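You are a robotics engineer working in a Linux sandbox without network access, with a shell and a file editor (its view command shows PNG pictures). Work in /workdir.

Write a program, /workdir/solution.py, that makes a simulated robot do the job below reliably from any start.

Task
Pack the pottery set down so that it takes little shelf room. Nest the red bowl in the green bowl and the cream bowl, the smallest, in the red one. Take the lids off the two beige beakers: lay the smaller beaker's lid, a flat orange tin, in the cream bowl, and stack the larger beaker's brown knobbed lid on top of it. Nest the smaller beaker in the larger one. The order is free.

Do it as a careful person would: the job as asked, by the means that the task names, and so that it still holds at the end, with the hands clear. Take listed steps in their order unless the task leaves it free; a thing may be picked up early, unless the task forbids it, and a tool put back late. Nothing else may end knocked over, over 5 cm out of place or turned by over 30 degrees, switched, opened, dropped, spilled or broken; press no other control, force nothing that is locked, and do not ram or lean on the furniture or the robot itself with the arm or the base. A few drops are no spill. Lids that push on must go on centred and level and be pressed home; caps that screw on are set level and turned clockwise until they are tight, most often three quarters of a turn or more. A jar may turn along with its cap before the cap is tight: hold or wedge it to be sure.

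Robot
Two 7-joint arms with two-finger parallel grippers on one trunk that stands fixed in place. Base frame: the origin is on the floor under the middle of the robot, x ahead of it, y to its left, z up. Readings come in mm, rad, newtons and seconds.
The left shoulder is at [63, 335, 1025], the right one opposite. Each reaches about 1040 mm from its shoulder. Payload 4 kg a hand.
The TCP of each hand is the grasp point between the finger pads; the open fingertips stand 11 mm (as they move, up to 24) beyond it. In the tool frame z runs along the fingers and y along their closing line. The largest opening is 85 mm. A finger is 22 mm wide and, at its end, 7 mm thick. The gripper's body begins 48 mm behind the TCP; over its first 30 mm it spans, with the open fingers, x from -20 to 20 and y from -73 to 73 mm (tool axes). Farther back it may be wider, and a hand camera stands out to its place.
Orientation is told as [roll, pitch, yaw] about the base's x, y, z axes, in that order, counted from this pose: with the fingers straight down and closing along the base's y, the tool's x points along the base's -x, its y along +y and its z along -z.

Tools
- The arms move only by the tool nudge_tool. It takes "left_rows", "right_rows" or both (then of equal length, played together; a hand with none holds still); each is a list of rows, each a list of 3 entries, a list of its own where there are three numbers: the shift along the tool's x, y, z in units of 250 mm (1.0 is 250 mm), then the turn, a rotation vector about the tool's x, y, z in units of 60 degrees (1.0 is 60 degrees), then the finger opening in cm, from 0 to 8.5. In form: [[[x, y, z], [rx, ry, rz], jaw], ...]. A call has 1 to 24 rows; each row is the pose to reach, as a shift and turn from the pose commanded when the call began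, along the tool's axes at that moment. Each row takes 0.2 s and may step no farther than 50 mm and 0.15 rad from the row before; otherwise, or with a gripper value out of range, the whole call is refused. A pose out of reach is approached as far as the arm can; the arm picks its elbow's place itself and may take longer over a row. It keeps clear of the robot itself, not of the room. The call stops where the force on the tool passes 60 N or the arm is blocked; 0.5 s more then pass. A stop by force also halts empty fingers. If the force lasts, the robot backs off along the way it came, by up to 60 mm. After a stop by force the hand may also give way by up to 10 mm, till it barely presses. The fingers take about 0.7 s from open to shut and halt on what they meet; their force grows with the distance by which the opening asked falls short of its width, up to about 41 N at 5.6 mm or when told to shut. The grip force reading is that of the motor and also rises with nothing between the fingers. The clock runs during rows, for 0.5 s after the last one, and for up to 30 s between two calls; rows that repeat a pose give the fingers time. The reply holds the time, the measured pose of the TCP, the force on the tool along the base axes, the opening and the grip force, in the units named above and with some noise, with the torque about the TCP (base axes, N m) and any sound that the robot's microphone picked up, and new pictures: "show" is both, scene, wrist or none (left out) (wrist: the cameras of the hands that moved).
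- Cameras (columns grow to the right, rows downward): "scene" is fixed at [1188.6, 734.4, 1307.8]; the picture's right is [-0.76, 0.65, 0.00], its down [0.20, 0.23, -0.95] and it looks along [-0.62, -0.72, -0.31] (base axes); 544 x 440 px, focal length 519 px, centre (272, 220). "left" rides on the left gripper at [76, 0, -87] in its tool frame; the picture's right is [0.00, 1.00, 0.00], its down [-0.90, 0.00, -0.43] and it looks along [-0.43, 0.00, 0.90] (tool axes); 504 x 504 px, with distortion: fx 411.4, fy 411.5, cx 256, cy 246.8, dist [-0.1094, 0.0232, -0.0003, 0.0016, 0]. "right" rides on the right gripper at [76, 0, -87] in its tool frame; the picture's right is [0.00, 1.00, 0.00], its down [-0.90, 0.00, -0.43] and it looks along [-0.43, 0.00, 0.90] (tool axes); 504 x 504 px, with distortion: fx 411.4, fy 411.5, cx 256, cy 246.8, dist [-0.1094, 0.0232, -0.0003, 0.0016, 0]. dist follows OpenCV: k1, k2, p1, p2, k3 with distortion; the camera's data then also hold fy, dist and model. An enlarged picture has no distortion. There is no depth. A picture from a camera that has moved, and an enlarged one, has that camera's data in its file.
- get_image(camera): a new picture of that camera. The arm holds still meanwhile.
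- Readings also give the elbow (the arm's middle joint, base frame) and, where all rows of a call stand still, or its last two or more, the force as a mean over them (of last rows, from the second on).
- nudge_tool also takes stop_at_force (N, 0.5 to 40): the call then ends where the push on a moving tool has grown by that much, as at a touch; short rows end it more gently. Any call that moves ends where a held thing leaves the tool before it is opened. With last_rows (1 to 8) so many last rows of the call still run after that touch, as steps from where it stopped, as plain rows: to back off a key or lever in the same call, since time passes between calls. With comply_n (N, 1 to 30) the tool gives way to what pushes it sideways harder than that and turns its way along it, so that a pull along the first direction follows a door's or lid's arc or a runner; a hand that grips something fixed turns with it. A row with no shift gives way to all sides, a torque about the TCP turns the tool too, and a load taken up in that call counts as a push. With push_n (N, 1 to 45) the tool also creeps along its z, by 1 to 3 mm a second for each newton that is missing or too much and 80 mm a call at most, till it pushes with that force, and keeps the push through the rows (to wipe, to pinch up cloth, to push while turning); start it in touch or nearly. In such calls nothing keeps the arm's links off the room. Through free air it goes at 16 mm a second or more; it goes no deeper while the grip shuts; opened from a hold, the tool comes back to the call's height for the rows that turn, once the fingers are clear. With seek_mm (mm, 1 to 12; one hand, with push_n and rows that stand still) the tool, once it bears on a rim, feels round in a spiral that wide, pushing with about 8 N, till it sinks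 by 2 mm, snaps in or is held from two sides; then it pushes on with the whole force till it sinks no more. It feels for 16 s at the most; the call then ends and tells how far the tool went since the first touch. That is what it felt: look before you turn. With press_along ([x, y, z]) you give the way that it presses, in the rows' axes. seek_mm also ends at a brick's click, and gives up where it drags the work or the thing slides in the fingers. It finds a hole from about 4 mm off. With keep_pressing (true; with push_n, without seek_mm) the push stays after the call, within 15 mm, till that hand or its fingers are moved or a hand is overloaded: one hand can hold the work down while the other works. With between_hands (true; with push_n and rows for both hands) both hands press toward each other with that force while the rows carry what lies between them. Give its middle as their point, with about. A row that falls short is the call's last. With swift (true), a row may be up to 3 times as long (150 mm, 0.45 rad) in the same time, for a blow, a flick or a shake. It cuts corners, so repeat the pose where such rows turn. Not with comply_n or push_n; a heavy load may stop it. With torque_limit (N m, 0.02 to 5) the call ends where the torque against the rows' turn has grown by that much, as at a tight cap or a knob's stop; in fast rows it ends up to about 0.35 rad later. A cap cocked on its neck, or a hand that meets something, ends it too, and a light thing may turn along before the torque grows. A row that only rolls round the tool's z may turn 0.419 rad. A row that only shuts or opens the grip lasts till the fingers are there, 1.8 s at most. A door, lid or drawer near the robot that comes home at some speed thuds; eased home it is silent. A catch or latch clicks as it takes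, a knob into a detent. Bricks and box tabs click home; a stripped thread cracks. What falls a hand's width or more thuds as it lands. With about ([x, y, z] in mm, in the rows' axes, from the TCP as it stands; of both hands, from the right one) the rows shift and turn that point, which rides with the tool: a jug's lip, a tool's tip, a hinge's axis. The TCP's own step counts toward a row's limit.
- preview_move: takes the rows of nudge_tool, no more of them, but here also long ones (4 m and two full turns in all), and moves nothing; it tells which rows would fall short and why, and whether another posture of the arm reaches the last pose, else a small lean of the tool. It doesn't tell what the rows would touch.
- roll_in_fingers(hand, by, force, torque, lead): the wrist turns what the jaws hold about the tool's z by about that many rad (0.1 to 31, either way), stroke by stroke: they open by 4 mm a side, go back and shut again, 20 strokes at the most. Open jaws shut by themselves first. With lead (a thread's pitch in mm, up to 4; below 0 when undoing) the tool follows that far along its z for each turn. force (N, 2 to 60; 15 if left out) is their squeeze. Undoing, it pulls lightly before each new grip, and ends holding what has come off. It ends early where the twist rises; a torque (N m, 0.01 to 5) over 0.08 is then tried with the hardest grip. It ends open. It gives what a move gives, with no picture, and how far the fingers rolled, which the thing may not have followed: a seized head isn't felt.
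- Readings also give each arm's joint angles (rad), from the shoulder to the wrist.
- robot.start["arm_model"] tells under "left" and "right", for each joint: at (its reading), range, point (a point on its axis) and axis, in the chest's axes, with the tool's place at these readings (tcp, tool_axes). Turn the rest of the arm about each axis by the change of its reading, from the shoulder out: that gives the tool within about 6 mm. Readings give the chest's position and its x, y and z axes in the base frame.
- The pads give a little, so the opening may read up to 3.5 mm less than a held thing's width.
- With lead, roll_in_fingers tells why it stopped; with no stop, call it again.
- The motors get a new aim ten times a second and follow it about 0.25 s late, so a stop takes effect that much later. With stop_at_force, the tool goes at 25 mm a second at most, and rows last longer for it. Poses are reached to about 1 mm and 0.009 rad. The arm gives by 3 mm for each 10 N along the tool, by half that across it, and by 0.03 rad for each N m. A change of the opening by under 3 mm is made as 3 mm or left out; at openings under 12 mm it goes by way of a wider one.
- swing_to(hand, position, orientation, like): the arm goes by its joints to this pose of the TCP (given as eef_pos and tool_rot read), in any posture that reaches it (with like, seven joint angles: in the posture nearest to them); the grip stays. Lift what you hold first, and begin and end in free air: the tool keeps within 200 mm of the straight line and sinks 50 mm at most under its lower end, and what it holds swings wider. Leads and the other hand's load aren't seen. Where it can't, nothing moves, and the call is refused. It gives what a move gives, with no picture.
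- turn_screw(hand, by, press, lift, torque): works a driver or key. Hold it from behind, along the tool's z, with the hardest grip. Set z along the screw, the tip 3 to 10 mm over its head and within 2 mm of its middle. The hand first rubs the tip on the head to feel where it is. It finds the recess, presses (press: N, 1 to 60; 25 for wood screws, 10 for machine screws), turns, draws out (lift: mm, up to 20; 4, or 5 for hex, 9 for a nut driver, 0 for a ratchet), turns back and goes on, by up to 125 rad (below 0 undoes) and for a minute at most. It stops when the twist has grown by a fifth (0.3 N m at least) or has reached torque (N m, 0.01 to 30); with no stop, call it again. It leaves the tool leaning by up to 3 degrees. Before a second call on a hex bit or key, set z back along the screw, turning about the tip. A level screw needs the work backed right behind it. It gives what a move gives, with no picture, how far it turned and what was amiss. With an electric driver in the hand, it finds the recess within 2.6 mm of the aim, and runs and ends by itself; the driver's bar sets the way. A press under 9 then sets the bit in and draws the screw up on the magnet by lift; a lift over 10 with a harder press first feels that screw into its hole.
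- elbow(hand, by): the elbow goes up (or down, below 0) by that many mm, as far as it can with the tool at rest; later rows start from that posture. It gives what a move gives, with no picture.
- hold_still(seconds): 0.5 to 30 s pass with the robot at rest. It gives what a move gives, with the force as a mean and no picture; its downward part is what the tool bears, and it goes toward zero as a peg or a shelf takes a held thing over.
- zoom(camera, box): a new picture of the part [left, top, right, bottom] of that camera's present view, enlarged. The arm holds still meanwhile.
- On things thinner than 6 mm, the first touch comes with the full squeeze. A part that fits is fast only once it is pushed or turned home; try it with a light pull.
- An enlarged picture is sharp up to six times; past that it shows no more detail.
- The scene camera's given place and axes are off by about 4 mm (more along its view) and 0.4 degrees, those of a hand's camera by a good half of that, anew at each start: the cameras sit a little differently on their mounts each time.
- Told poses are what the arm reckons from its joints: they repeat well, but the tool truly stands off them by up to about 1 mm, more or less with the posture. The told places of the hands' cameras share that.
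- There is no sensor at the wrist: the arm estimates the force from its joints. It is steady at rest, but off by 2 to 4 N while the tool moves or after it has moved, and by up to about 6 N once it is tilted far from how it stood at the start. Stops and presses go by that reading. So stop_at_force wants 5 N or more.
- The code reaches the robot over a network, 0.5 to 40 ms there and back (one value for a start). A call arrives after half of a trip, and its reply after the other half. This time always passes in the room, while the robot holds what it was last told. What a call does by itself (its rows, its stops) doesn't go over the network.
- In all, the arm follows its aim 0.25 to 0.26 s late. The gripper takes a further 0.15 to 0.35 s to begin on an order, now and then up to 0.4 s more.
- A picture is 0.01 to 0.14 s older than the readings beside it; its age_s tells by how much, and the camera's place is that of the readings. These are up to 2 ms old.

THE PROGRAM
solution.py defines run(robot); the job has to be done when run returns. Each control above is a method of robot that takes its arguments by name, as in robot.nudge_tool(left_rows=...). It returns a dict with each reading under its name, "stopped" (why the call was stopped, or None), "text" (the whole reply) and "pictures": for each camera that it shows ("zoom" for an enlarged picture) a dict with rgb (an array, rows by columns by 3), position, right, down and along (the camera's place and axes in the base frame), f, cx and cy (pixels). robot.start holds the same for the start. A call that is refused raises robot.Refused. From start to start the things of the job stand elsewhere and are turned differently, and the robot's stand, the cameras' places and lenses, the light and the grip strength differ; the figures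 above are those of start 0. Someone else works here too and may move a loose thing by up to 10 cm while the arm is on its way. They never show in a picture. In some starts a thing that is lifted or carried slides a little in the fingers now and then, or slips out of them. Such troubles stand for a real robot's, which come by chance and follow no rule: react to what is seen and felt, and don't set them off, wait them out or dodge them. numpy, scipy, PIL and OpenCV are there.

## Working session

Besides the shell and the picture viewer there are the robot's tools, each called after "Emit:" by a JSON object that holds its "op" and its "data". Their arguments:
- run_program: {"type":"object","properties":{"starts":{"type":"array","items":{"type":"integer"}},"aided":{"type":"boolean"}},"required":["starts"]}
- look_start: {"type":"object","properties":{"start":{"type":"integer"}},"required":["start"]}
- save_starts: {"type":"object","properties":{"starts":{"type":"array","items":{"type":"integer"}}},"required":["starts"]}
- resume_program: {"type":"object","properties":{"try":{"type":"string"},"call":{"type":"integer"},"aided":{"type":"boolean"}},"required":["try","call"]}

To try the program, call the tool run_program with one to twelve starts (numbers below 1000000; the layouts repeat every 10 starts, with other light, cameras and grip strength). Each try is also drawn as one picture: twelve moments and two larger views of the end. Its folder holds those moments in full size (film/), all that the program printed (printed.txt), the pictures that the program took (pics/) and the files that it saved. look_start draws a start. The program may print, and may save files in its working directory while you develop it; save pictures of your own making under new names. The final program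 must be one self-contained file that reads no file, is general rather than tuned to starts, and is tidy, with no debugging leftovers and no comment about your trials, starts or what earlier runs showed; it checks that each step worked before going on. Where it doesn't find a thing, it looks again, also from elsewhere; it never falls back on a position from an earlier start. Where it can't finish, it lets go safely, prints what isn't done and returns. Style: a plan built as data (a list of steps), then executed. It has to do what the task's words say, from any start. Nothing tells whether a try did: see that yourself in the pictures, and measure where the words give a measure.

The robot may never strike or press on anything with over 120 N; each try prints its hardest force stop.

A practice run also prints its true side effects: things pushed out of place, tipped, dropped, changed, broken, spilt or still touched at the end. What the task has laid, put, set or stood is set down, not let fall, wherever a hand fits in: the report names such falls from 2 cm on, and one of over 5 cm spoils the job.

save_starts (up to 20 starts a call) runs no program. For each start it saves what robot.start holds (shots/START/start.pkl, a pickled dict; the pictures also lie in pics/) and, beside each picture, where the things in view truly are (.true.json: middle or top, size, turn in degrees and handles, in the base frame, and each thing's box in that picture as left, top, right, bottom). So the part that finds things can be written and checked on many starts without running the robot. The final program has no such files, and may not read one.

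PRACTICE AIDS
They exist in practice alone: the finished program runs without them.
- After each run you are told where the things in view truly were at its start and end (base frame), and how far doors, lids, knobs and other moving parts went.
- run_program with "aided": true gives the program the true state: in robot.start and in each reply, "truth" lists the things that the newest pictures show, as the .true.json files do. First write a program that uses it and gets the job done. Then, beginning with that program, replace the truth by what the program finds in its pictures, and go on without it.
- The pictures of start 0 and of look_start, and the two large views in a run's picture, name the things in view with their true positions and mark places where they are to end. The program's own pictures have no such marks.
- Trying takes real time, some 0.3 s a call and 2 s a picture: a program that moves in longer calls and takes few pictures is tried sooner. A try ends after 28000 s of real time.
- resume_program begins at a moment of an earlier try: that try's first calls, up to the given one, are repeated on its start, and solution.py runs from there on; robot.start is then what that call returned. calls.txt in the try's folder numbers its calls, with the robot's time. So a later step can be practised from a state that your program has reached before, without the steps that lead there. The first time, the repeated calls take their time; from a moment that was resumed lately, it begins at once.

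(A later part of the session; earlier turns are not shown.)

Emit:
{"op": "run_program", "data": {"starts": [1000,1001,1002,1003,1004,1005,1006,1007,1008,1009]}}

```text
start 1000: the program ran to its end; ended at 208 s after 141 calls; force stops 0; side effects: none; picture: runs/033_start1000/film.png
truly, at the start (base frame, mm): stoneware bowl middle [641.0, 11.0, 878.0], turned 156.0 degrees; stoneware bowl middle [809.0, -210.0, 878.0], turned -13.0 degrees; stoneware bowl middle [689.0, 364.0, 878.0], turned 147.0 degrees; tin of encaustic wax middle [846.0, -31.0, 935.0], turned 38.0 degrees; teapot lid middle [656.0, -272.0, 964.0], turned -64.0 degrees; bisque beaker middle [846.0, -31.0, 885.0], turned 38.0 degrees; bisque beaker middle [656.0, -272.0, 897.0], turned -64.0 degrees
truly, at the end (base frame, mm): stoneware bowl middle [807.0, -209.0, 884.0], turned 117.0 degrees; stoneware bowl middle [807.0, -209.0, 878.0], turned -17.0 degrees; stoneware bowl middle [807.0, -209.0, 890.0], turned 117.0 degrees; tin of encaustic wax middle [807.0, -209.0, 895.0], turned 16.0 degrees; teapot lid middle [807.0, -208.0, 930.0], turned -61.0 degrees; bisque beaker middle [654.0, -273.0, 892.0], turned 2.0 degrees; bisque beaker middle [654.0, -273.0, 897.0], turned -67.0 degrees
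The set is packed.

start 1001: the program ran to its end; ended at 179 s after 123 calls; force stops 0; side effects: none; picture: runs/033_start1001/film.png
truly, at the start (base frame, mm): stoneware bowl middle [678.0, 171.0, 878.0], turned -109.0 degrees; stoneware bowl middle [799.0, -67.0, 878.0], turned 66.0 degrees; stoneware bowl middle [787.0, 482.0, 878.0], turned 137.0 degrees; tin of encaustic wax middle [861.0, 103.0, 935.0], turned -103.0 degrees; teapot lid middle [805.0, -236.0, 964.0], turned -94.0 degrees; bisque beaker middle [861.0, 103.0, 885.0], turned -103.0 degrees; bisque beaker middle [805.0, -236.0, 897.0], turned -94.0 degrees
truly, at the end (base frame, mm): stoneware bowl middle [799.0, -67.0, 884.0], turned -110.0 degrees; stoneware bowl middle [799.0, -67.0, 878.0], turned 65.0 degrees; stoneware bowl middle [799.0, -67.0, 890.0], turned 120.0 degrees; tin of encaustic wax middle [799.0, -67.0, 895.0], turned -116.0 degrees; teapot lid middle [798.0, -66.0, 930.0], turned -81.0 degrees; bisque beaker middle [803.0, -237.0, 892.0], turned -98.0 degrees; bisque beaker middle [803.0, -236.0, 897.0], turned -96.0 degrees
The set is packed.

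start 1002: the program ran to its end; ended at 206 s after 143 calls; force stops 0; side effects: none; picture: runs/033_start1002/film.png
truly, at the start (base frame, mm): stoneware bowl middle [656.0, 128.0, 878.0], turned 66.0 degrees; stoneware bowl middle [812.0, -158.0, 878.0], turned -6.0 degrees; stoneware bowl middle [625.0, 341.0, 878.0], turned 19.0 degrees; tin of encaustic wax middle [827.0, 78.0, 935.0], turned 121.0 degrees; teapot lid middle [798.0, -320.0, 964.0], turned -154.0 degrees; bisque beaker middle [827.0, 78.0, 885.0], turned 121.0 degrees; bisque beaker middle [798.0, -320.0, 897.0], turned -154.0 degrees
truly, at the end (base frame, mm): stoneware bowl middle [812.0, -158.0, 884.0], turned 43.0 degrees; stoneware bowl middle [812.0, -158.0, 878.0], turned -6.0 degrees; stoneware bowl middle [812.0, -158.0, 890.0], turned -53.0 degrees; tin of encaustic wax middle [812.0, -158.0, 895.0], turned 94.0 degrees; teapot lid middle [812.0, -158.0, 930.0], turned -142.0 degrees; bisque beaker middle [796.0, -320.0, 892.0], turned 83.0 degrees; bisque beaker middle [795.0, -320.0, 897.0], turned -155.0 degrees
truly, parts that move: bag sealer timer dial turns from 0 (shut) to 180 (open) degrees: 0 at the start, 0 to 0 on the way, 0 at the end
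Looking again: missed the cream bowl (the jaws read 0 mm).
The set is packed.

start 1003: the program ran to its end; ended at 233 s after 157 calls; force stops 0; side effects: none; picture: runs/033_start1003/film.png
truly, at the start (base frame, mm): stoneware bowl middle [649.0, 222.0, 878.0], turned 133.0 degrees; stoneware bowl middle [661.0, -18.0, 878.0], turned -126.0 degrees; stoneware bowl middle [714.0, 579.0, 878.0], turned 36.0 degrees; tin of encaustic wax middle [809.0, 31.0, 935.0], turned -158.0 degrees; teapot lid middle [764.0, -417.0, 964.0], turned 19.0 degrees; bisque beaker middle [809.0, 31.0, 885.0], turned -158.0 degrees; bisque beaker middle [764.0, -417.0, 897.0], turned 19.0 degrees
truly, at the end (base frame, mm): stoneware bowl middle [664.0, -20.0, 884.0], turned 105.0 degrees; stoneware bowl middle [664.0, -20.0, 878.0], turned -125.0 degrees; stoneware bowl middle [664.0, -21.0, 890.0], turned -26.0 degrees; tin of encaustic wax middle [664.0, -21.0, 895.0], turned -169.0 degrees; teapot lid middle [665.0, -21.0, 930.0], turned 54.0 degrees; bisque beaker middle [764.0, -417.0, 892.0], turned -166.0 degrees; bisque beaker middle [764.0, -417.0, 897.0], turned 21.0 degrees
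Looking again: the cream bowl has moved.
The set is packed.

start 1004: the program ran to its end; ended at 175 s after 119 calls; force stops 0; side effects: none; picture: runs/033_start1004/film.png
truly, at the start (base frame, mm): stoneware bowl middle [791.0, 299.0, 878.0], turned 8.0 degrees; stoneware bowl middle [736.0, -68.0, 878.0], turned -97.0 degrees; stoneware bowl middle [798.0, 518.0, 878.0], turned -52.0 degrees; tin of encaustic wax middle [884.0, -12.0, 935.0], turned 89.0 degrees; teapot lid middle [656.0, -439.0, 964.0], turned -71.0 degrees; bisque beaker middle [884.0, -12.0, 885.0], turned 89.0 degrees; bisque beaker middle [656.0, -439.0, 897.0], turned -71.0 degrees
truly, at the end (base frame, mm): stoneware bowl middle [736.0, -68.0, 884.0], turned -7.0 degrees; stoneware bowl middle [736.0, -68.0, 878.0], turned -97.0 degrees; stoneware bowl middle [737.0, -68.0, 890.0], turned -96.0 degrees; tin of encaustic wax middle [737.0, -68.0, 895.0], turned 95.0 degrees; teapot lid middle [736.0, -70.0, 930.0], turned -43.0 degrees; bisque beaker middle [651.0, -439.0, 891.0], turned 54.0 degrees; bisque beaker middle [651.0, -439.0, 897.0], turned -71.0 degrees
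The set is packed.

start 1005: the program ran to its end; ended at 218 s after 146 calls; force stops 0; side effects: none; picture: runs/033_start1005/film.png
truly, at the start (base frame, mm): stoneware bowl middle [777.0, 125.0, 878.0], turned -15.0 degrees; stoneware bowl middle [797.0, -77.0, 878.0], turned 18.0 degrees; stoneware bowl middle [724.0, 441.0, 878.0], turned 61.0 degrees; tin of encaustic wax middle [950.0, 20.0, 935.0], turned -90.0 degrees; teapot lid middle [727.0, -297.0, 964.0], turned 163.0 degrees; bisque beaker middle [950.0, 20.0, 885.0], turned -90.0 degrees; bisque beaker middle [727.0, -297.0, 897.0], turned 163.0 degrees
truly, at the end (base frame, mm): stoneware bowl middle [797.0, -77.0, 884.0], turned -27.0 degrees; stoneware bowl middle [797.0, -77.0, 878.0], turned 18.0 degrees; stoneware bowl middle [797.0, -77.0, 890.0], turned 20.0 degrees; teapot lid middle [797.0, -76.0, 930.0], turned 178.0 degrees; bisque beaker middle [725.0, -293.0, 891.0], turned -87.0 degrees; bisque beaker middle [724.0, -293.0, 897.0], turned 163.0 degrees
Looking again: the red bowl slipped out of the fingers.
The set is packed.

start 1006: the program ran to its end; ended at 217 s after 148 calls; force stops 0; side effects: none; picture: runs/033_start1006/film.png
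truly, at the start (base frame, mm): stoneware bowl middle [715.0, 110.0, 878.0], turned 2.0 degrees; stoneware bowl middle [832.0, -76.0, 878.0], turned 81.0 degrees; stoneware bowl middle [836.0, 282.0, 878.0], turned -179.0 degrees; tin of encaustic wax middle [881.0, 73.0, 935.0], turned 100.0 degrees; teapot lid middle [683.0, -234.0, 964.0], turned -4.0 degrees; bisque beaker middle [881.0, 73.0, 885.0], turned 100.0 degrees; bisque beaker middle [683.0, -234.0, 897.0], turned -4.0 degrees
truly, at the end (base frame, mm): stoneware bowl middle [831.0, -79.0, 884.0], turned -6.0 degrees; stoneware bowl middle [831.0, -79.0, 878.0], turned 81.0 degrees; stoneware bowl middle [831.0, -79.0, 890.0], turned 126.0 degrees; tin of encaustic wax middle [831.0, -79.0, 895.0], turned 92.0 degrees; teapot lid middle [831.0, -78.0, 930.0], turned 6.0 degrees; bisque beaker middle [681.0, -232.0, 892.0], turned 56.0 degrees; bisque beaker middle [682.0, -232.0, 897.0], turned -3.0 degrees
The set is packed.

start 1007: the program ran to its end; ended at 179 s after 123 calls; force stops 0; side effects: none; picture: runs/033_start1007/film.png
truly, at the start (base frame, mm): stoneware bowl middle [785.0, 176.0, 878.0], turned 132.0 degrees; stoneware bowl middle [694.0, -32.0, 878.0], turned 159.0 degrees; stoneware bowl middle [805.0, 525.0, 878.0], turned 69.0 degrees; tin of encaustic wax middle [895.0, -20.0, 935.0], turned 19.0 degrees; teapot lid middle [678.0, -212.0, 964.0], turned -91.0 degrees; bisque beaker middle [895.0, -20.0, 885.0], turned 19.0 degrees; bisque beaker middle [678.0, -212.0, 897.0], turned -91.0 degrees
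truly, at the end (base frame, mm): stoneware bowl middle [691.0, -31.0, 884.0], turned 114.0 degrees; stoneware bowl middle [692.0, -31.0, 878.0], turned 164.0 degrees; stoneware bowl middle [691.0, -31.0, 890.0], turned 24.0 degrees; tin of encaustic wax middle [691.0, -31.0, 895.0], turned 12.0 degrees; teapot lid middle [691.0, -31.0, 930.0], turned -78.0 degrees; bisque beaker middle [675.0, -214.0, 891.0], turned 31.0 degrees; bisque beaker middle [674.0, -214.0, 897.0], turned -93.0 degrees
The set is packed.

start 1008: the program ran to its end; ended at 224 s after 151 calls; force stops 0; side effects: none; picture: runs/033_start1008/film.png
truly, at the start (base frame, mm): stoneware bowl middle [701.0, 50.0, 878.0], turned -2.0 degrees; stoneware bowl middle [827.0, -124.0, 878.0], turned -25.0 degrees; stoneware bowl middle [763.0, 309.0, 878.0], turned 166.0 degrees; tin of encaustic wax middle [883.0, 176.0, 935.0], turned 82.0 degrees; teapot lid middle [832.0, -299.0, 964.0], turned 75.0 degrees; bisque beaker middle [883.0, 176.0, 885.0], turned 82.0 degrees; bisque beaker middle [832.0, -299.0, 897.0], turned 75.0 degrees
truly, at the end (base frame, mm): stoneware bowl middle [827.0, -124.0, 884.0], turned 22.0 degrees; stoneware bowl middle [827.0, -124.0, 878.0], turned -26.0 degrees; stoneware bowl middle [827.0, -124.0, 890.0], turned 154.0 degrees; tin of encaustic wax middle [827.0, -124.0, 895.0], turned 57.0 degrees; teapot lid middle [827.0, -128.0, 930.0], turned 88.0 degrees; bisque beaker middle [831.0, -299.0, 891.0], turned 64.0 degrees; bisque beaker middle [831.0, -299.0, 897.0], turned 74.0 degrees
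Looking again: the cream bowl has moved.
The set is packed.

start 1009: the program ran to its end; ended at 209 s after 144 calls; force stops 0; side effects: none; picture: runs/033_start1009/film.png
truly, at the start (base frame, mm): stoneware bowl middle [653.0, 132.0, 878.0], turned 26.0 degrees; stoneware bowl middle [765.0, -187.0, 878.0], turned 78.0 degrees; stoneware bowl middle [776.0, 336.0, 878.0], turned -122.0 degrees; tin of encaustic wax middle [850.0, -29.0, 935.0], turned 89.0 degrees; teapot lid middle [820.0, -371.0, 964.0], turned -140.0 degrees; bisque beaker middle [850.0, -29.0, 885.0], turned 89.0 degrees; bisque beaker middle [820.0, -371.0, 897.0], turned -140.0 degrees
truly, at the end (base frame, mm): stoneware bowl middle [764.0, -187.0, 884.0], turned 37.0 degrees; stoneware bowl middle [764.0, -187.0, 878.0], turned 78.0 degrees; stoneware bowl middle [764.0, -188.0, 890.0], turned 173.0 degrees; tin of encaustic wax middle [764.0, -188.0, 896.0], turned 80.0 degrees; teapot lid middle [764.0, -188.0, 931.0], turned -126.0 degrees; bisque beaker middle [820.0, -369.0, 892.0], turned 89.0 degrees; bisque beaker middle [820.0, -370.0, 897.0], turned -139.0 degrees
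Looking again: the red bowl slipped out of the fingers.
The set is packed.
```

View /workdir/runs/033_start1005/film.png

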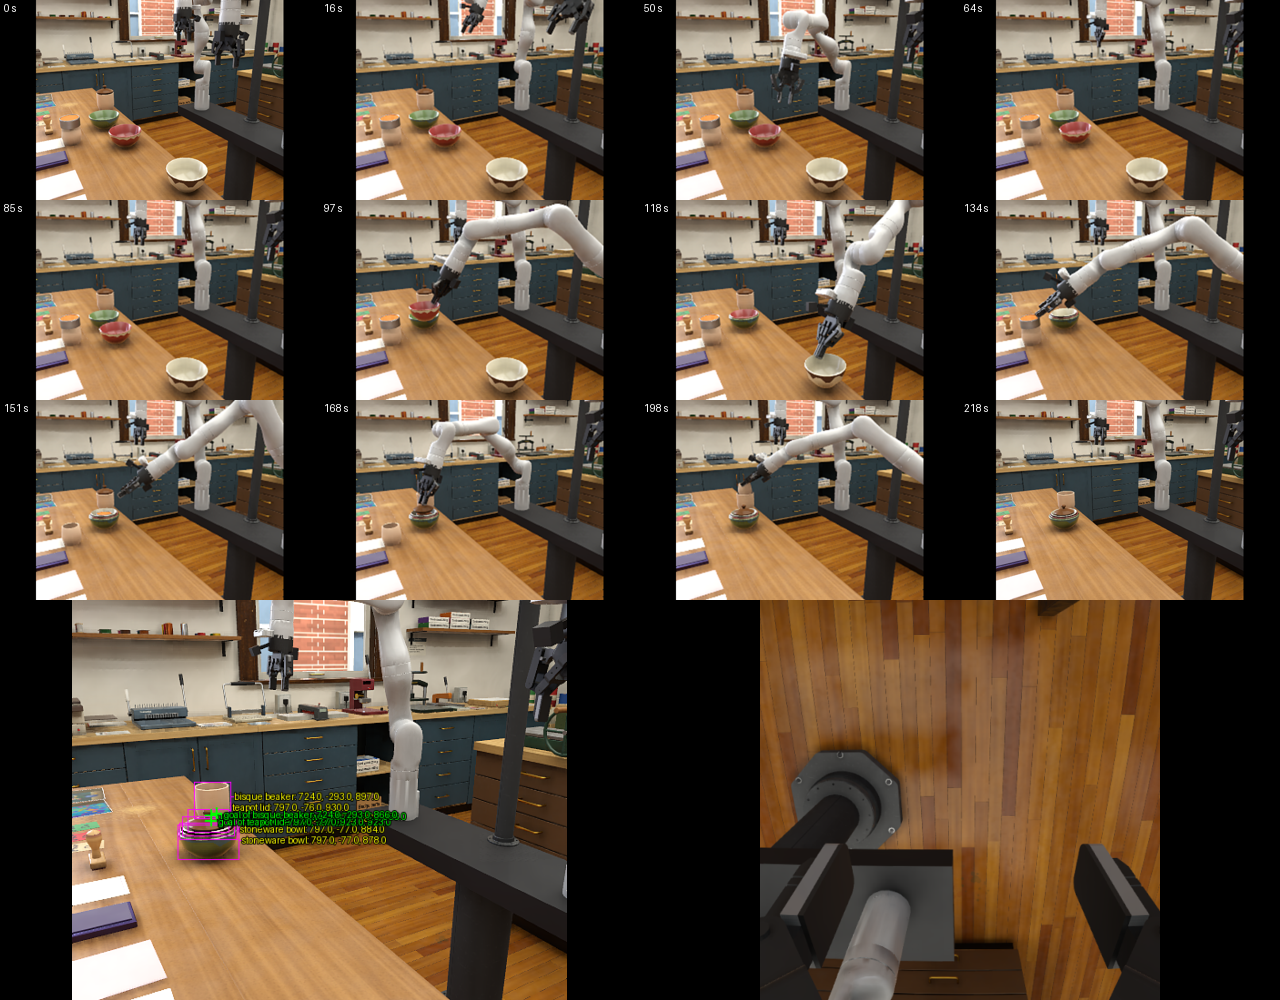

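```bash
cd /workdir/runs; ls 033_start1002 033_start1002/film; ls 033_start1002/pics | grep png | tr '\n' ' '; echo; sed -n 1,60p 033_start1002/calls.txt | cut -c1-140
```

```text
033_start1002:
calls.txt
film
film.png
pics
printed.txt
solution.py

033_start1002/film:
00_0s.png
01_16s.png
02_29s.png
03_61s.png
04_74s.png
05_87s.png
06_108s.png
07_124s.png
08_141s.png
09_167s.png
10_186s.png
11_206s.png
000_left.png 000_right.png 000_scene.png 007_left.png 010_left.png 013_right.png 016_right.png 019_right.png 021_right.png 023_right.png 027_right.png 029_right.png 032_right.png 035_right.png 040_right.png 044_right.png 046_right.png 048_right.png 055_left.png 057_left.png 061_right.png 063_right.png 066_right.png 068_right.png 070_right.png 074_right.png 076_right.png 078_right.png 082_right.png 086_right.png 089_right.png 091_right.png 093_right.png 096_right.png 099_right.png 101_right.png 104_right.png 109_right.png 111_right.png 113_right.png 115_right.png 119_right.png 121_right.png 123_right.png 126_right.png 131_right.png 133_right.png 135_right.png 137_right.png 144_right.png 147_right.png 149_right.png 152_right.png 156_right.png 161_right.png 163_right.png 165_right.png 
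1 8.0 s swing_to
2 15.9 s swing_to
3 17.9 s nudge_tool
4 19.6 s nudge_tool
5 19.6 s get_image
6 22.1 s nudge_tool
7 22.1 s get_image
8 24.9 s nudge_tool
9 26.8 s nudge_tool
10 26.8 s get_image
11 29.3 s nudge_tool
12 29.3 s get_image
13 49.4 s nudge_tool
14 49.4 s get_image
15 50.8 s nudge_tool
16 50.8 s get_image
17 53.0 s nudge_tool
18 53.0 s get_image
19 54.8 s nudge_tool
20 55.7 s nudge_tool
21 55.8 s get_image
22 58.9 s nudge_tool
23 58.9 s get_image
24 60.7 s nudge_tool
25 60.7 s get_image
26 61.5 s nudge_tool
27 64.2 s nudge_tool
28 64.2 s get_image
29 66.0 s nudge_tool
30 67.2 s nudge_tool
31 68.5 s nudge_tool
32 68.5 s get_image
33 74.3 s nudge_tool
34 75.0 s nudge_tool
35 75.0 s get_image
36 76.4 s nudge_tool
37 76.4 s get_image
38 78.6 s nudge_tool
39 78.6 s get_image
40 80.4 s nudge_tool
41 81.7 s nudge_tool
42 86.9 s nudge_tool
43 88.8 s nudge_tool
44 88.8 s get_image
45 91.2 s nudge_tool
46 91.2 s get_image
47 94.0 s nudge_tool
48 95.9 s nudge_tool
49 95.9 s get_image
50 98.2 s nudge_tool
51 98.3 s get_image
52 108.4 s nudge_tool
53 108.4 s get_image
54 109.8 s nudge_tool
55 109.8 s get_image
56 112.2 s nudge_tool
57 112.2 s get_image
58 114.0 s nudge_tool
59 115.0 s nudge_tool
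60 115.0 s get_image
```

```bash
cd /workdir/dev; cat > fin.py <<'E'
import sys,glob,cv2,numpy as np
ims=[]
for d in sorted(glob.glob(f'/workdir/runs/{sys.argv[1]}_start*')):
    ps=sorted(p for p in glob.glob(d+'/pics/*.png') if 'scene' not in p)[-2:]
    for p in ps:
        im=cv2.resize(cv2.imread(p)[40:380,82:422],(250,250),interpolation=cv2.INTER_AREA); cv2.putText(im,d.split('start')[1],(5,22),0,0.7,(0,0,255),2); ims.append(im)
while len(ims)%6: ims.append(np.zeros_like(ims[0]))
cv2.imwrite('/tmp/fin.png',np.vstack([np.hstack(ims[k:k+6]) for k in range(0,len(ims),6)]))
E
python3 fin.py 033; python3 - <<'E'
import cv2,numpy as np
d='/workdir/runs/033_start1002/pics/'
ims=[]
for n in ('044_right','046_right','048_right','055_left','061_right','066_right'):
    im=cv2.resize(cv2.imread(d+n+'.png'),(400,400)); cv2.putText(im,n,(5,22),0,0.7,(0,0,255),2); ims.append(im)
cv2.imwrite('/tmp/m.png',np.vstack([np.hstack(ims[:3]),np.hstack(ims[3:])]))
E
```

```text
(no output)
```

View /tmp/m.png

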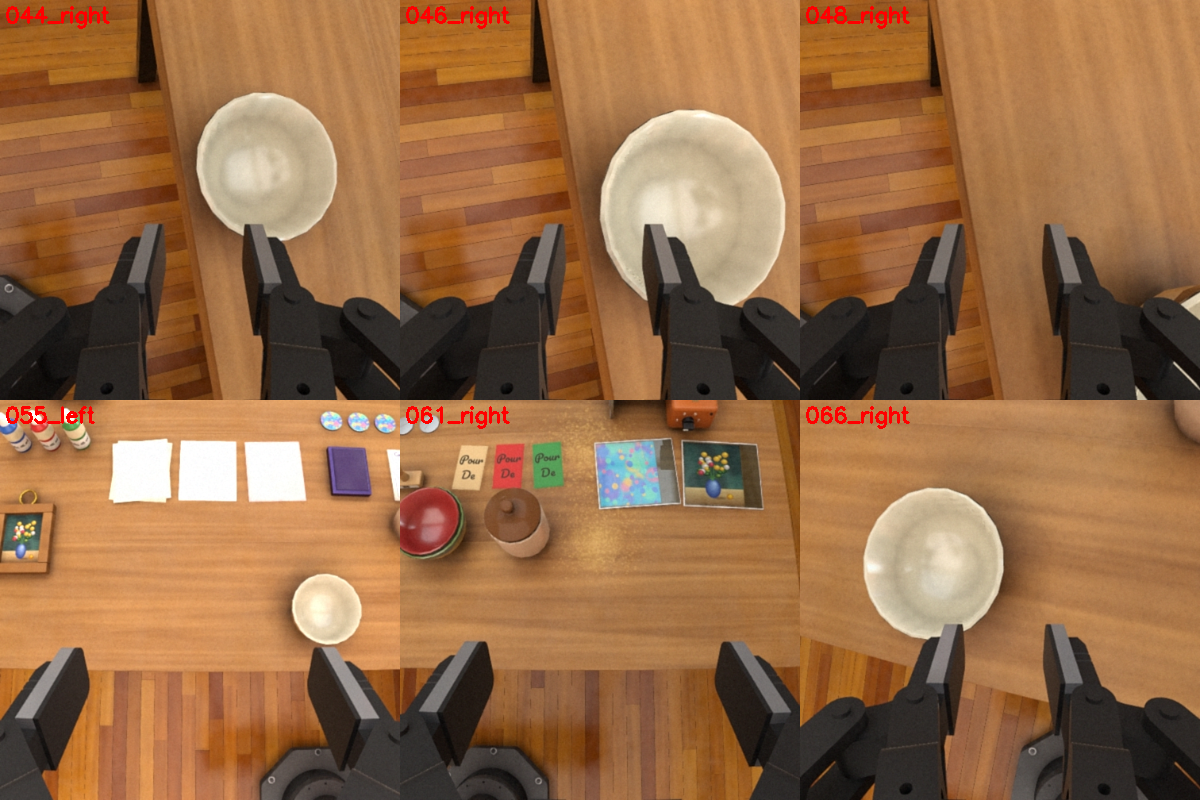

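View /tmp/fin.png

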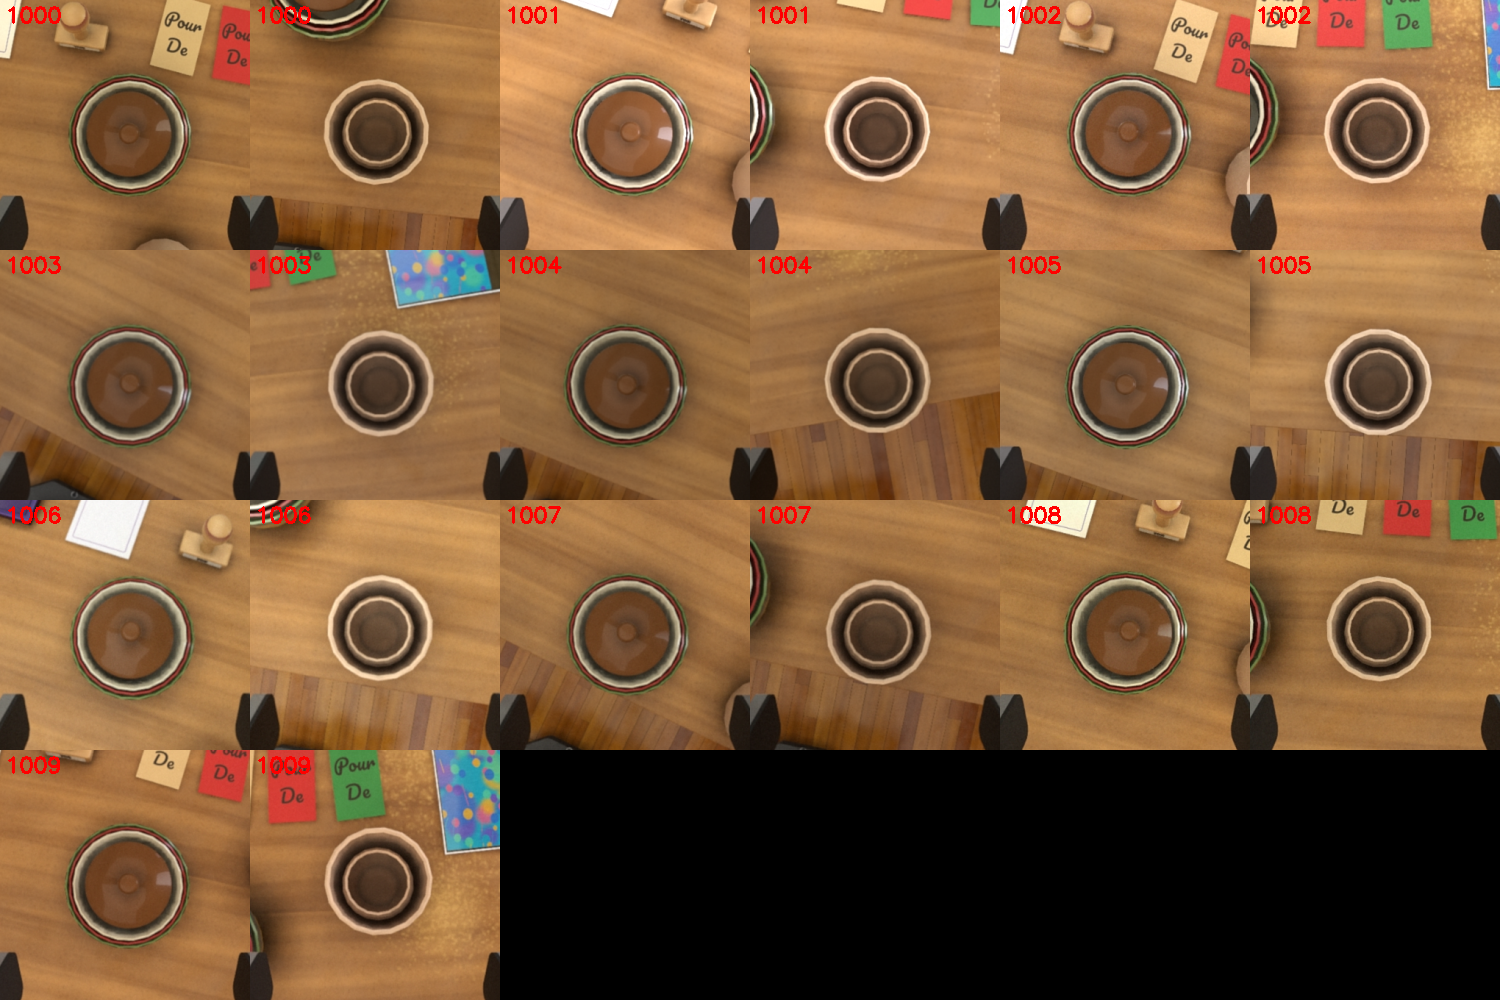

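Emit:
{"op": "run_program", "data": {"starts": [2010,2011,2012,2013,2014,2015,2016,2017,2018,2019]}}

```text
start 2010: the program ran to its end; ended at 293 s after 191 calls; force stops 0; side effects: none; picture: runs/034_start2010/film.png
truly, at the start (base frame, mm): stoneware bowl middle [641.0, 11.0, 878.0], turned 156.0 degrees; stoneware bowl middle [809.0, -210.0, 878.0], turned -13.0 degrees; stoneware bowl middle [689.0, 364.0, 878.0], turned 147.0 degrees; tin of encaustic wax middle [846.0, -31.0, 935.0], turned 38.0 degrees; teapot lid middle [656.0, -272.0, 964.0], turned -64.0 degrees; bisque beaker middle [846.0, -31.0, 885.0], turned 38.0 degrees; bisque beaker middle [656.0, -272.0, 897.0], turned -64.0 degrees
truly, at the end (base frame, mm): stoneware bowl middle [810.0, -207.0, 884.0], turned 119.0 degrees; stoneware bowl middle [810.0, -207.0, 878.0], turned -17.0 degrees; stoneware bowl middle [810.0, -208.0, 890.0], turned 75.0 degrees; tin of encaustic wax middle [810.0, -208.0, 895.0], turned 19.0 degrees; teapot lid middle [809.0, -207.0, 930.0], turned -61.0 degrees; bisque beaker middle [655.0, -270.0, 892.0], turned -2.0 degrees; bisque beaker middle [655.0, -270.0, 897.0], turned -64.0 degrees
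Looking again: the cream bowl slipped out of the fingers.
Looking again: the smaller beaker slipped out of the fingers.
The set is packed.

start 2011: the program ran to its end; ended at 178 s after 123 calls; force stops 0; side effects: none; picture: runs/034_start2011/film.png
truly, at the start (base frame, mm): stoneware bowl middle [678.0, 171.0, 878.0], turned -109.0 degrees; stoneware bowl middle [799.0, -67.0, 878.0], turned 66.0 degrees; stoneware bowl middle [787.0, 482.0, 878.0], turned 137.0 degrees; tin of encaustic wax middle [861.0, 103.0, 935.0], turned -103.0 degrees; teapot lid middle [805.0, -236.0, 964.0], turned -94.0 degrees; bisque beaker middle [861.0, 103.0, 885.0], turned -103.0 degrees; bisque beaker middle [805.0, -236.0, 897.0], turned -94.0 degrees
truly, at the end (base frame, mm): stoneware bowl middle [798.0, -67.0, 884.0], turned -119.0 degrees; stoneware bowl middle [798.0, -67.0, 878.0], turned 64.0 degrees; stoneware bowl middle [799.0, -67.0, 890.0], turned 59.0 degrees; tin of encaustic wax middle [799.0, -67.0, 895.0], turned -110.0 degrees; teapot lid middle [798.0, -65.0, 930.0], turned -81.0 degrees; bisque beaker middle [802.0, -239.0, 892.0], turned -98.0 degrees; bisque beaker middle [802.0, -239.0, 897.0], turned -96.0 degrees
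The set is packed.

start 2012: the program ran to its end; ended at 185 s after 128 calls; force stops 0; side effects: none; picture: runs/034_start2012/film.png
truly, at the start (base frame, mm): stoneware bowl middle [656.0, 128.0, 878.0], turned 66.0 degrees; stoneware bowl middle [812.0, -158.0, 878.0], turned -6.0 degrees; stoneware bowl middle [625.0, 341.0, 878.0], turned 19.0 degrees; tin of encaustic wax middle [827.0, 78.0, 935.0], turned 121.0 degrees; teapot lid middle [798.0, -320.0, 964.0], turned -154.0 degrees; bisque beaker middle [827.0, 78.0, 885.0], turned 121.0 degrees; bisque beaker middle [798.0, -320.0, 897.0], turned -154.0 degrees
truly, at the end (base frame, mm): stoneware bowl middle [812.0, -158.0, 884.0], turned 42.0 degrees; stoneware bowl middle [812.0, -158.0, 878.0], turned -6.0 degrees; stoneware bowl middle [812.0, -158.0, 890.0], turned -47.0 degrees; tin of encaustic wax middle [812.0, -158.0, 895.0], turned 99.0 degrees; teapot lid middle [812.0, -158.0, 930.0], turned -142.0 degrees; bisque beaker middle [797.0, -319.0, 892.0], turned 140.0 degrees; bisque beaker middle [796.0, -319.0, 897.0], turned -155.0 degrees
truly, parts that move: bag sealer timer dial turns from 0 (shut) to 180 (open) degrees: 0 at the start, 0 to 0 on the way, 0 at the end
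The set is packed.

start 2013: the program ran to its end; ended at 204 s after 142 calls; force stops 0; side effects: none; picture: runs/034_start2013/film.png
truly, at the start (base frame, mm): stoneware bowl middle [649.0, 222.0, 878.0], turned 133.0 degrees; stoneware bowl middle [661.0, -18.0, 878.0], turned -126.0 degrees; stoneware bowl middle [714.0, 579.0, 878.0], turned 36.0 degrees; tin of encaustic wax middle [809.0, 31.0, 935.0], turned -158.0 degrees; teapot lid middle [764.0, -417.0, 964.0], turned 19.0 degrees; bisque beaker middle [809.0, 31.0, 885.0], turned -158.0 degrees; bisque beaker middle [764.0, -417.0, 897.0], turned 19.0 degrees
truly, at the end (base frame, mm): stoneware bowl middle [657.0, -20.0, 884.0], turned 152.0 degrees; stoneware bowl middle [657.0, -20.0, 878.0], turned -121.0 degrees; stoneware bowl middle [657.0, -19.0, 890.0], turned 18.0 degrees; tin of encaustic wax middle [657.0, -19.0, 895.0], turned -171.0 degrees; teapot lid middle [658.0, -19.0, 930.0], turned 52.0 degrees; bisque beaker middle [762.0, -417.0, 892.0], turned -168.0 degrees; bisque beaker middle [762.0, -417.0, 897.0], turned 20.0 degrees
The set is packed.

start 2014: the program ran to its end; ended at 173 s after 119 calls; force stops 0; side effects: none; picture: runs/034_start2014/film.png
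truly, at the start (base frame, mm): stoneware bowl middle [791.0, 299.0, 878.0], turned 8.0 degrees; stoneware bowl middle [736.0, -68.0, 878.0], turned -97.0 degrees; stoneware bowl middle [798.0, 518.0, 878.0], turned -52.0 degrees; tin of encaustic wax middle [884.0, -12.0, 935.0], turned 89.0 degrees; teapot lid middle [656.0, -439.0, 964.0], turned -71.0 degrees; bisque beaker middle [884.0, -12.0, 885.0], turned 89.0 degrees; bisque beaker middle [656.0, -439.0, 897.0], turned -71.0 degrees
truly, at the end (base frame, mm): stoneware bowl middle [735.0, -68.0, 884.0], turned -7.0 degrees; stoneware bowl middle [736.0, -68.0, 878.0], turned -97.0 degrees; stoneware bowl middle [735.0, -68.0, 890.0], turned -94.0 degrees; tin of encaustic wax middle [735.0, -68.0, 895.0], turned 90.0 degrees; teapot lid middle [736.0, -68.0, 930.0], turned -39.0 degrees; bisque beaker middle [654.0, -438.0, 891.0], turned 52.0 degrees; bisque beaker middle [654.0, -438.0, 897.0], turned -71.0 degrees
The set is packed.

start 2015: the program ran to its end; ended at 183 s after 125 calls; force stops 0; side effects: none; picture: runs/034_start2015/film.png
truly, at the start (base frame, mm): stoneware bowl middle [777.0, 125.0, 878.0], turned -15.0 degrees; stoneware bowl middle [797.0, -77.0, 878.0], turned 18.0 degrees; stoneware bowl middle [724.0, 441.0, 878.0], turned 61.0 degrees; tin of encaustic wax middle [950.0, 20.0, 935.0], turned -90.0 degrees; teapot lid middle [727.0, -297.0, 964.0], turned 163.0 degrees; bisque beaker middle [950.0, 20.0, 885.0], turned -90.0 degrees; bisque beaker middle [727.0, -297.0, 897.0], turned 163.0 degrees
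truly, at the end (base frame, mm): stoneware bowl middle [797.0, -77.0, 884.0], turned -29.0 degrees; stoneware bowl middle [797.0, -77.0, 878.0], turned 18.0 degrees; stoneware bowl middle [796.0, -77.0, 890.0], turned 18.0 degrees; tin of encaustic wax middle [796.0, -77.0, 895.0], turned -105.0 degrees; teapot lid middle [797.0, -78.0, 930.0], turned 178.0 degrees; bisque beaker middle [727.0, -297.0, 892.0], turned -88.0 degrees; bisque beaker middle [726.0, -297.0, 897.0], turned 161.0 degrees
The set is packed.

start 2016: the program ran to its end; ended at 217 s after 144 calls; force stops 0; side effects: none; picture: runs/034_start2016/film.png
truly, at the start (base frame, mm): stoneware bowl middle [715.0, 110.0, 878.0], turned 2.0 degrees; stoneware bowl middle [832.0, -76.0, 878.0], turned 81.0 degrees; stoneware bowl middle [836.0, 282.0, 878.0], turned -179.0 degrees; tin of encaustic wax middle [881.0, 73.0, 935.0], turned 100.0 degrees; teapot lid middle [683.0, -234.0, 964.0], turned -4.0 degrees; bisque beaker middle [881.0, 73.0, 885.0], turned 100.0 degrees; bisque beaker middle [683.0, -234.0, 897.0], turned -4.0 degrees
truly, at the end (base frame, mm): stoneware bowl middle [832.0, -76.0, 884.0], turned -8.0 degrees; stoneware bowl middle [832.0, -77.0, 878.0], turned 80.0 degrees; stoneware bowl middle [832.0, -76.0, 890.0], turned 126.0 degrees; tin of encaustic wax middle [832.0, -76.0, 895.0], turned 92.0 degrees; teapot lid middle [832.0, -77.0, 930.0], turned 5.0 degrees; bisque beaker middle [683.0, -231.0, 892.0], turned 55.0 degrees; bisque beaker middle [683.0, -231.0, 897.0], turned -7.0 degrees
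Looking again: the cream bowl has moved.
The set is packed.

start 2017: the program ran to its end; ended at 179 s after 123 calls; force stops 0; side effects: none; picture: runs/034_start2017/film.png
truly, at the start (base frame, mm): stoneware bowl middle [785.0, 176.0, 878.0], turned 132.0 degrees; stoneware bowl middle [694.0, -32.0, 878.0], turned 159.0 degrees; stoneware bowl middle [805.0, 525.0, 878.0], turned 69.0 degrees; tin of encaustic wax middle [895.0, -20.0, 935.0], turned 19.0 degrees; teapot lid middle [678.0, -212.0, 964.0], turned -91.0 degrees; bisque beaker middle [895.0, -20.0, 885.0], turned 19.0 degrees; bisque beaker middle [678.0, -212.0, 897.0], turned -91.0 degrees
truly, at the end (base frame, mm): stoneware bowl middle [690.0, -30.0, 884.0], turned 117.0 degrees; stoneware bowl middle [691.0, -30.0, 878.0], turned 165.0 degrees; stoneware bowl middle [690.0, -30.0, 890.0], turned 28.0 degrees; tin of encaustic wax middle [690.0, -30.0, 896.0], turned 7.0 degrees; teapot lid middle [692.0, -29.0, 931.0], turned -76.0 degrees; bisque beaker middle [675.0, -213.0, 891.0], turned 32.0 degrees; bisque beaker middle [675.0, -213.0, 897.0], turned -92.0 degrees
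The set is packed.

start 2018: the program ran to its end; ended at 209 s after 141 calls; force stops 0; side effects: none; picture: runs/034_start2018/film.png
truly, at the start (base frame, mm): stoneware bowl middle [701.0, 50.0, 878.0], turned -2.0 degrees; stoneware bowl middle [827.0, -124.0, 878.0], turned -25.0 degrees; stoneware bowl middle [763.0, 309.0, 878.0], turned 166.0 degrees; tin of encaustic wax middle [883.0, 176.0, 935.0], turned 82.0 degrees; teapot lid middle [832.0, -299.0, 964.0], turned 75.0 degrees; bisque beaker middle [883.0, 176.0, 885.0], turned 82.0 degrees; bisque beaker middle [832.0, -299.0, 897.0], turned 75.0 degrees
truly, at the end (base frame, mm): stoneware bowl middle [821.0, -127.0, 884.0], turned -30.0 degrees; stoneware bowl middle [822.0, -127.0, 878.0], turned -27.0 degrees; stoneware bowl middle [822.0, -127.0, 890.0], turned 147.0 degrees; tin of encaustic wax middle [822.0, -127.0, 895.0], turned 68.0 degrees; teapot lid middle [821.0, -127.0, 930.0], turned 87.0 degrees; bisque beaker middle [833.0, -300.0, 891.0], turned 64.0 degrees; bisque beaker middle [833.0, -300.0, 897.0], turned 69.0 degrees
The set is packed.

start 2019: the program ran to its end; ended at 190 s after 140 calls; force stops 0; side effects: none; picture: runs/034_start2019/film.png
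truly, at the start (base frame, mm): stoneware bowl middle [653.0, 132.0, 878.0], turned 26.0 degrees; stoneware bowl middle [765.0, -187.0, 878.0], turned 78.0 degrees; stoneware bowl middle [776.0, 336.0, 878.0], turned -122.0 degrees; tin of encaustic wax middle [850.0, -29.0, 935.0], turned 89.0 degrees; teapot lid middle [820.0, -371.0, 964.0], turned -140.0 degrees; bisque beaker middle [850.0, -29.0, 885.0], turned 89.0 degrees; bisque beaker middle [820.0, -371.0, 897.0], turned -140.0 degrees
truly, at the end (base frame, mm): stoneware bowl middle [765.0, -185.0, 884.0], turned 26.0 degrees; stoneware bowl middle [765.0, -185.0, 878.0], turned 74.0 degrees; stoneware bowl middle [765.0, -186.0, 890.0], turned -156.0 degrees; tin of encaustic wax middle [765.0, -186.0, 895.0], turned 81.0 degrees; teapot lid middle [766.0, -186.0, 930.0], turned -125.0 degrees; bisque beaker middle [820.0, -369.0, 891.0], turned 89.0 degrees; bisque beaker middle [820.0, -369.0, 897.0], turned -139.0 degrees
The set is packed.
```

```bash
cd /workdir/dev; python3 fin.py 034; md5sum /workdir/solution.py final_v1.py /workdir/runs/03[34]_start*/solution.py | cut -c1-32 | sort | uniq -c; cat /workdir/runs/03[34]_start*/printed.txt | sort | uniq -c; grep -n "#" /workdir/solution.py | grep -iE "trial|start [0-9]|earlier|run [0-9]|debug|test" ; echo checked
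```

```text
     22 6f4c4e573d332e8d6432805a1fb1a0f3
      1 Looking again: missed the cream bowl (the jaws read 0 mm).
      3 Looking again: the cream bowl has moved.
      1 Looking again: the cream bowl slipped out of the fingers.
      2 Looking again: the red bowl slipped out of the fingers.
      1 Looking again: the smaller beaker slipped out of the fingers.
     20 The set is packed.
checked
```

View /tmp/fin.png

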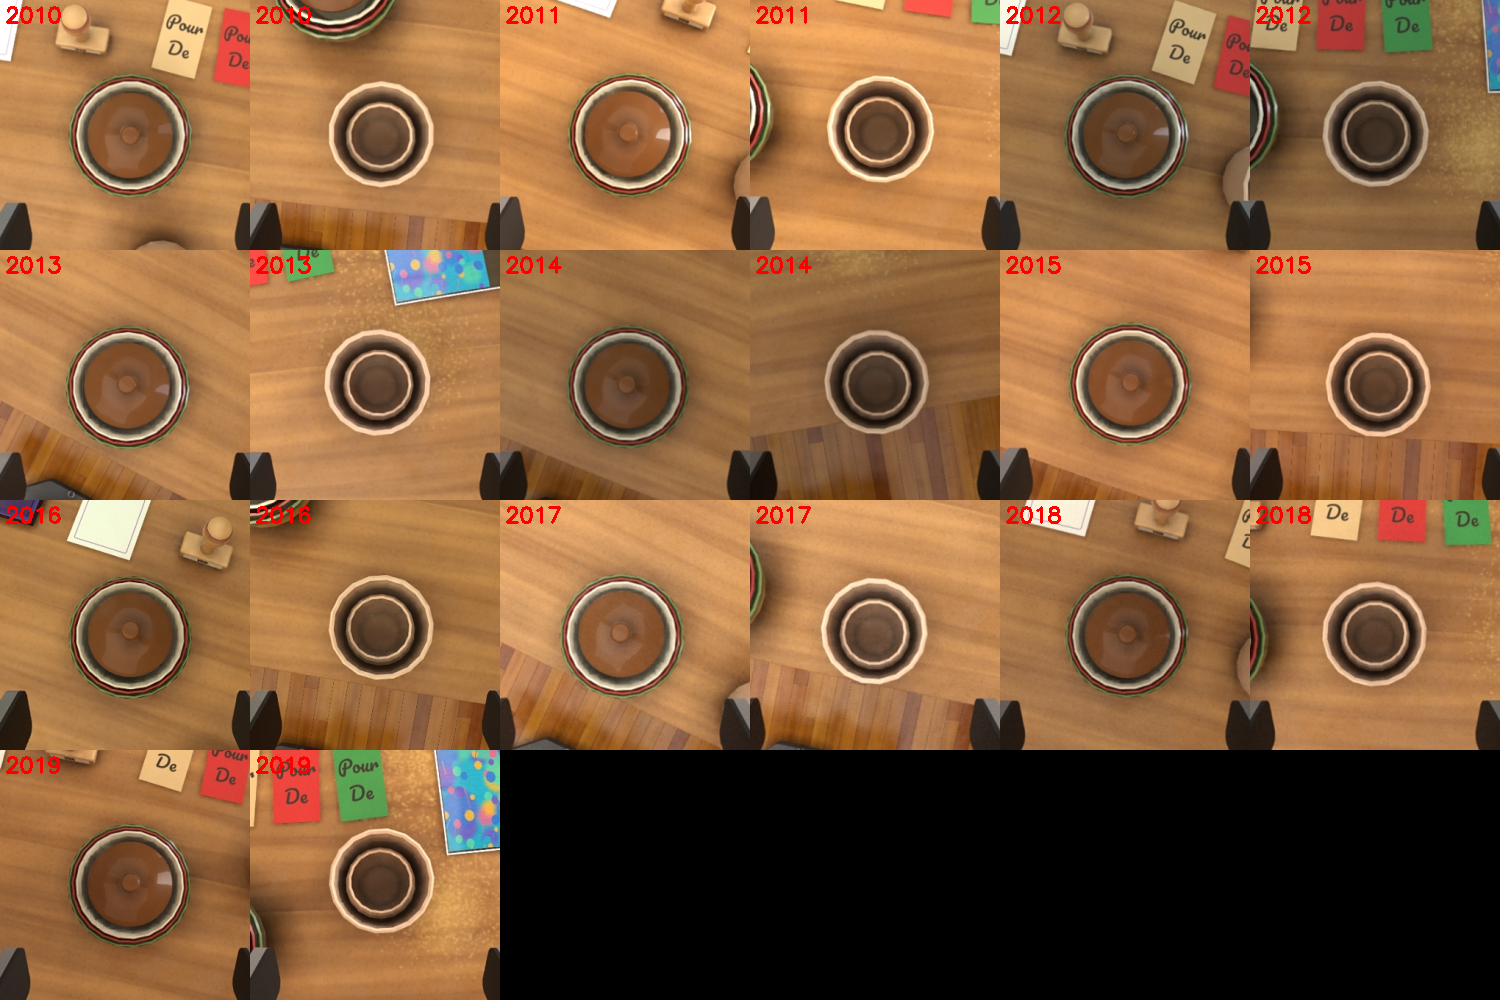

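View /workdir/runs/034_start2010/film.png

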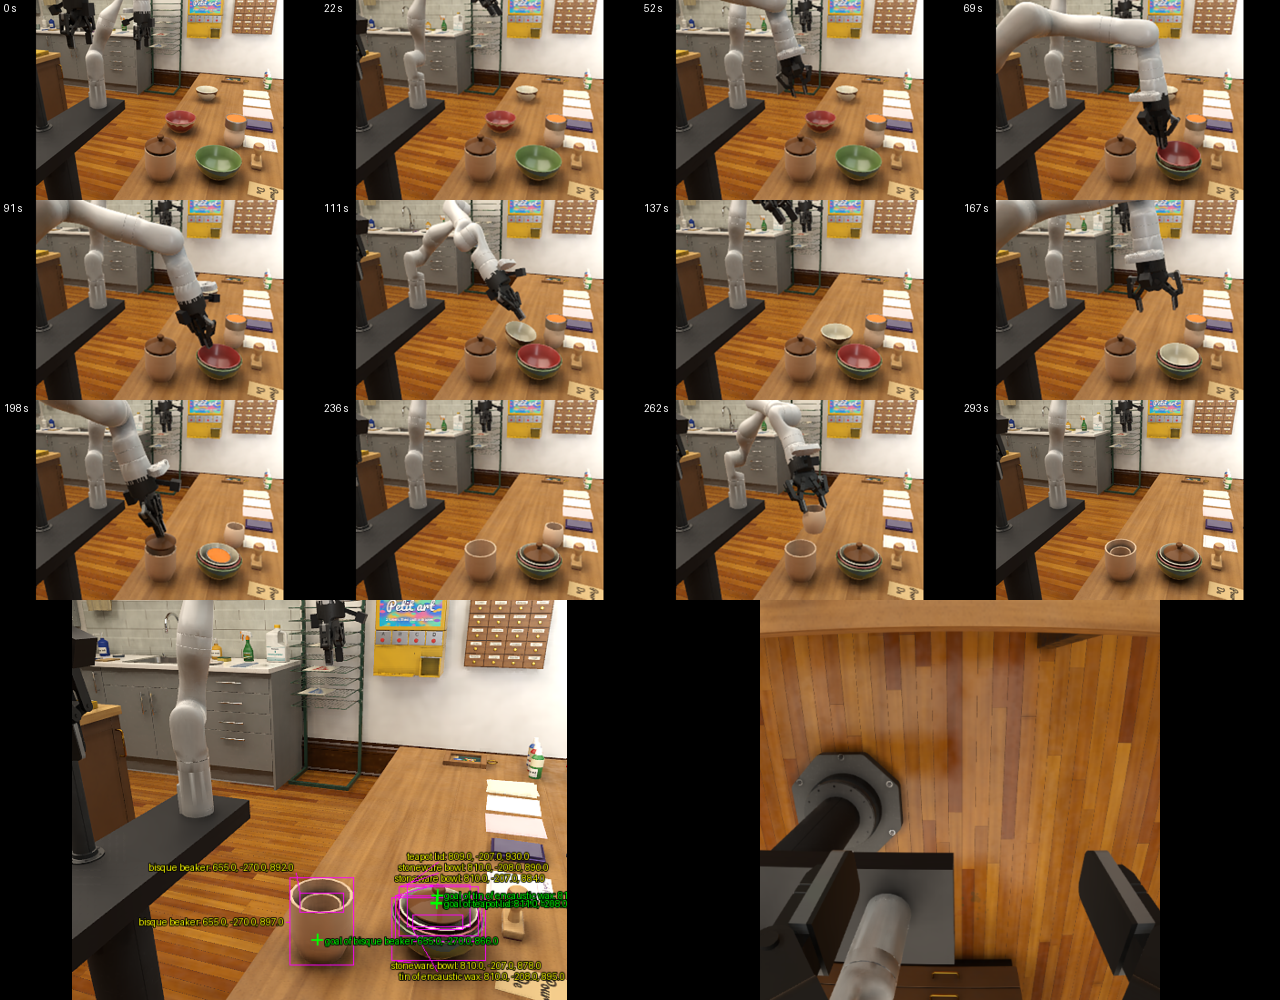

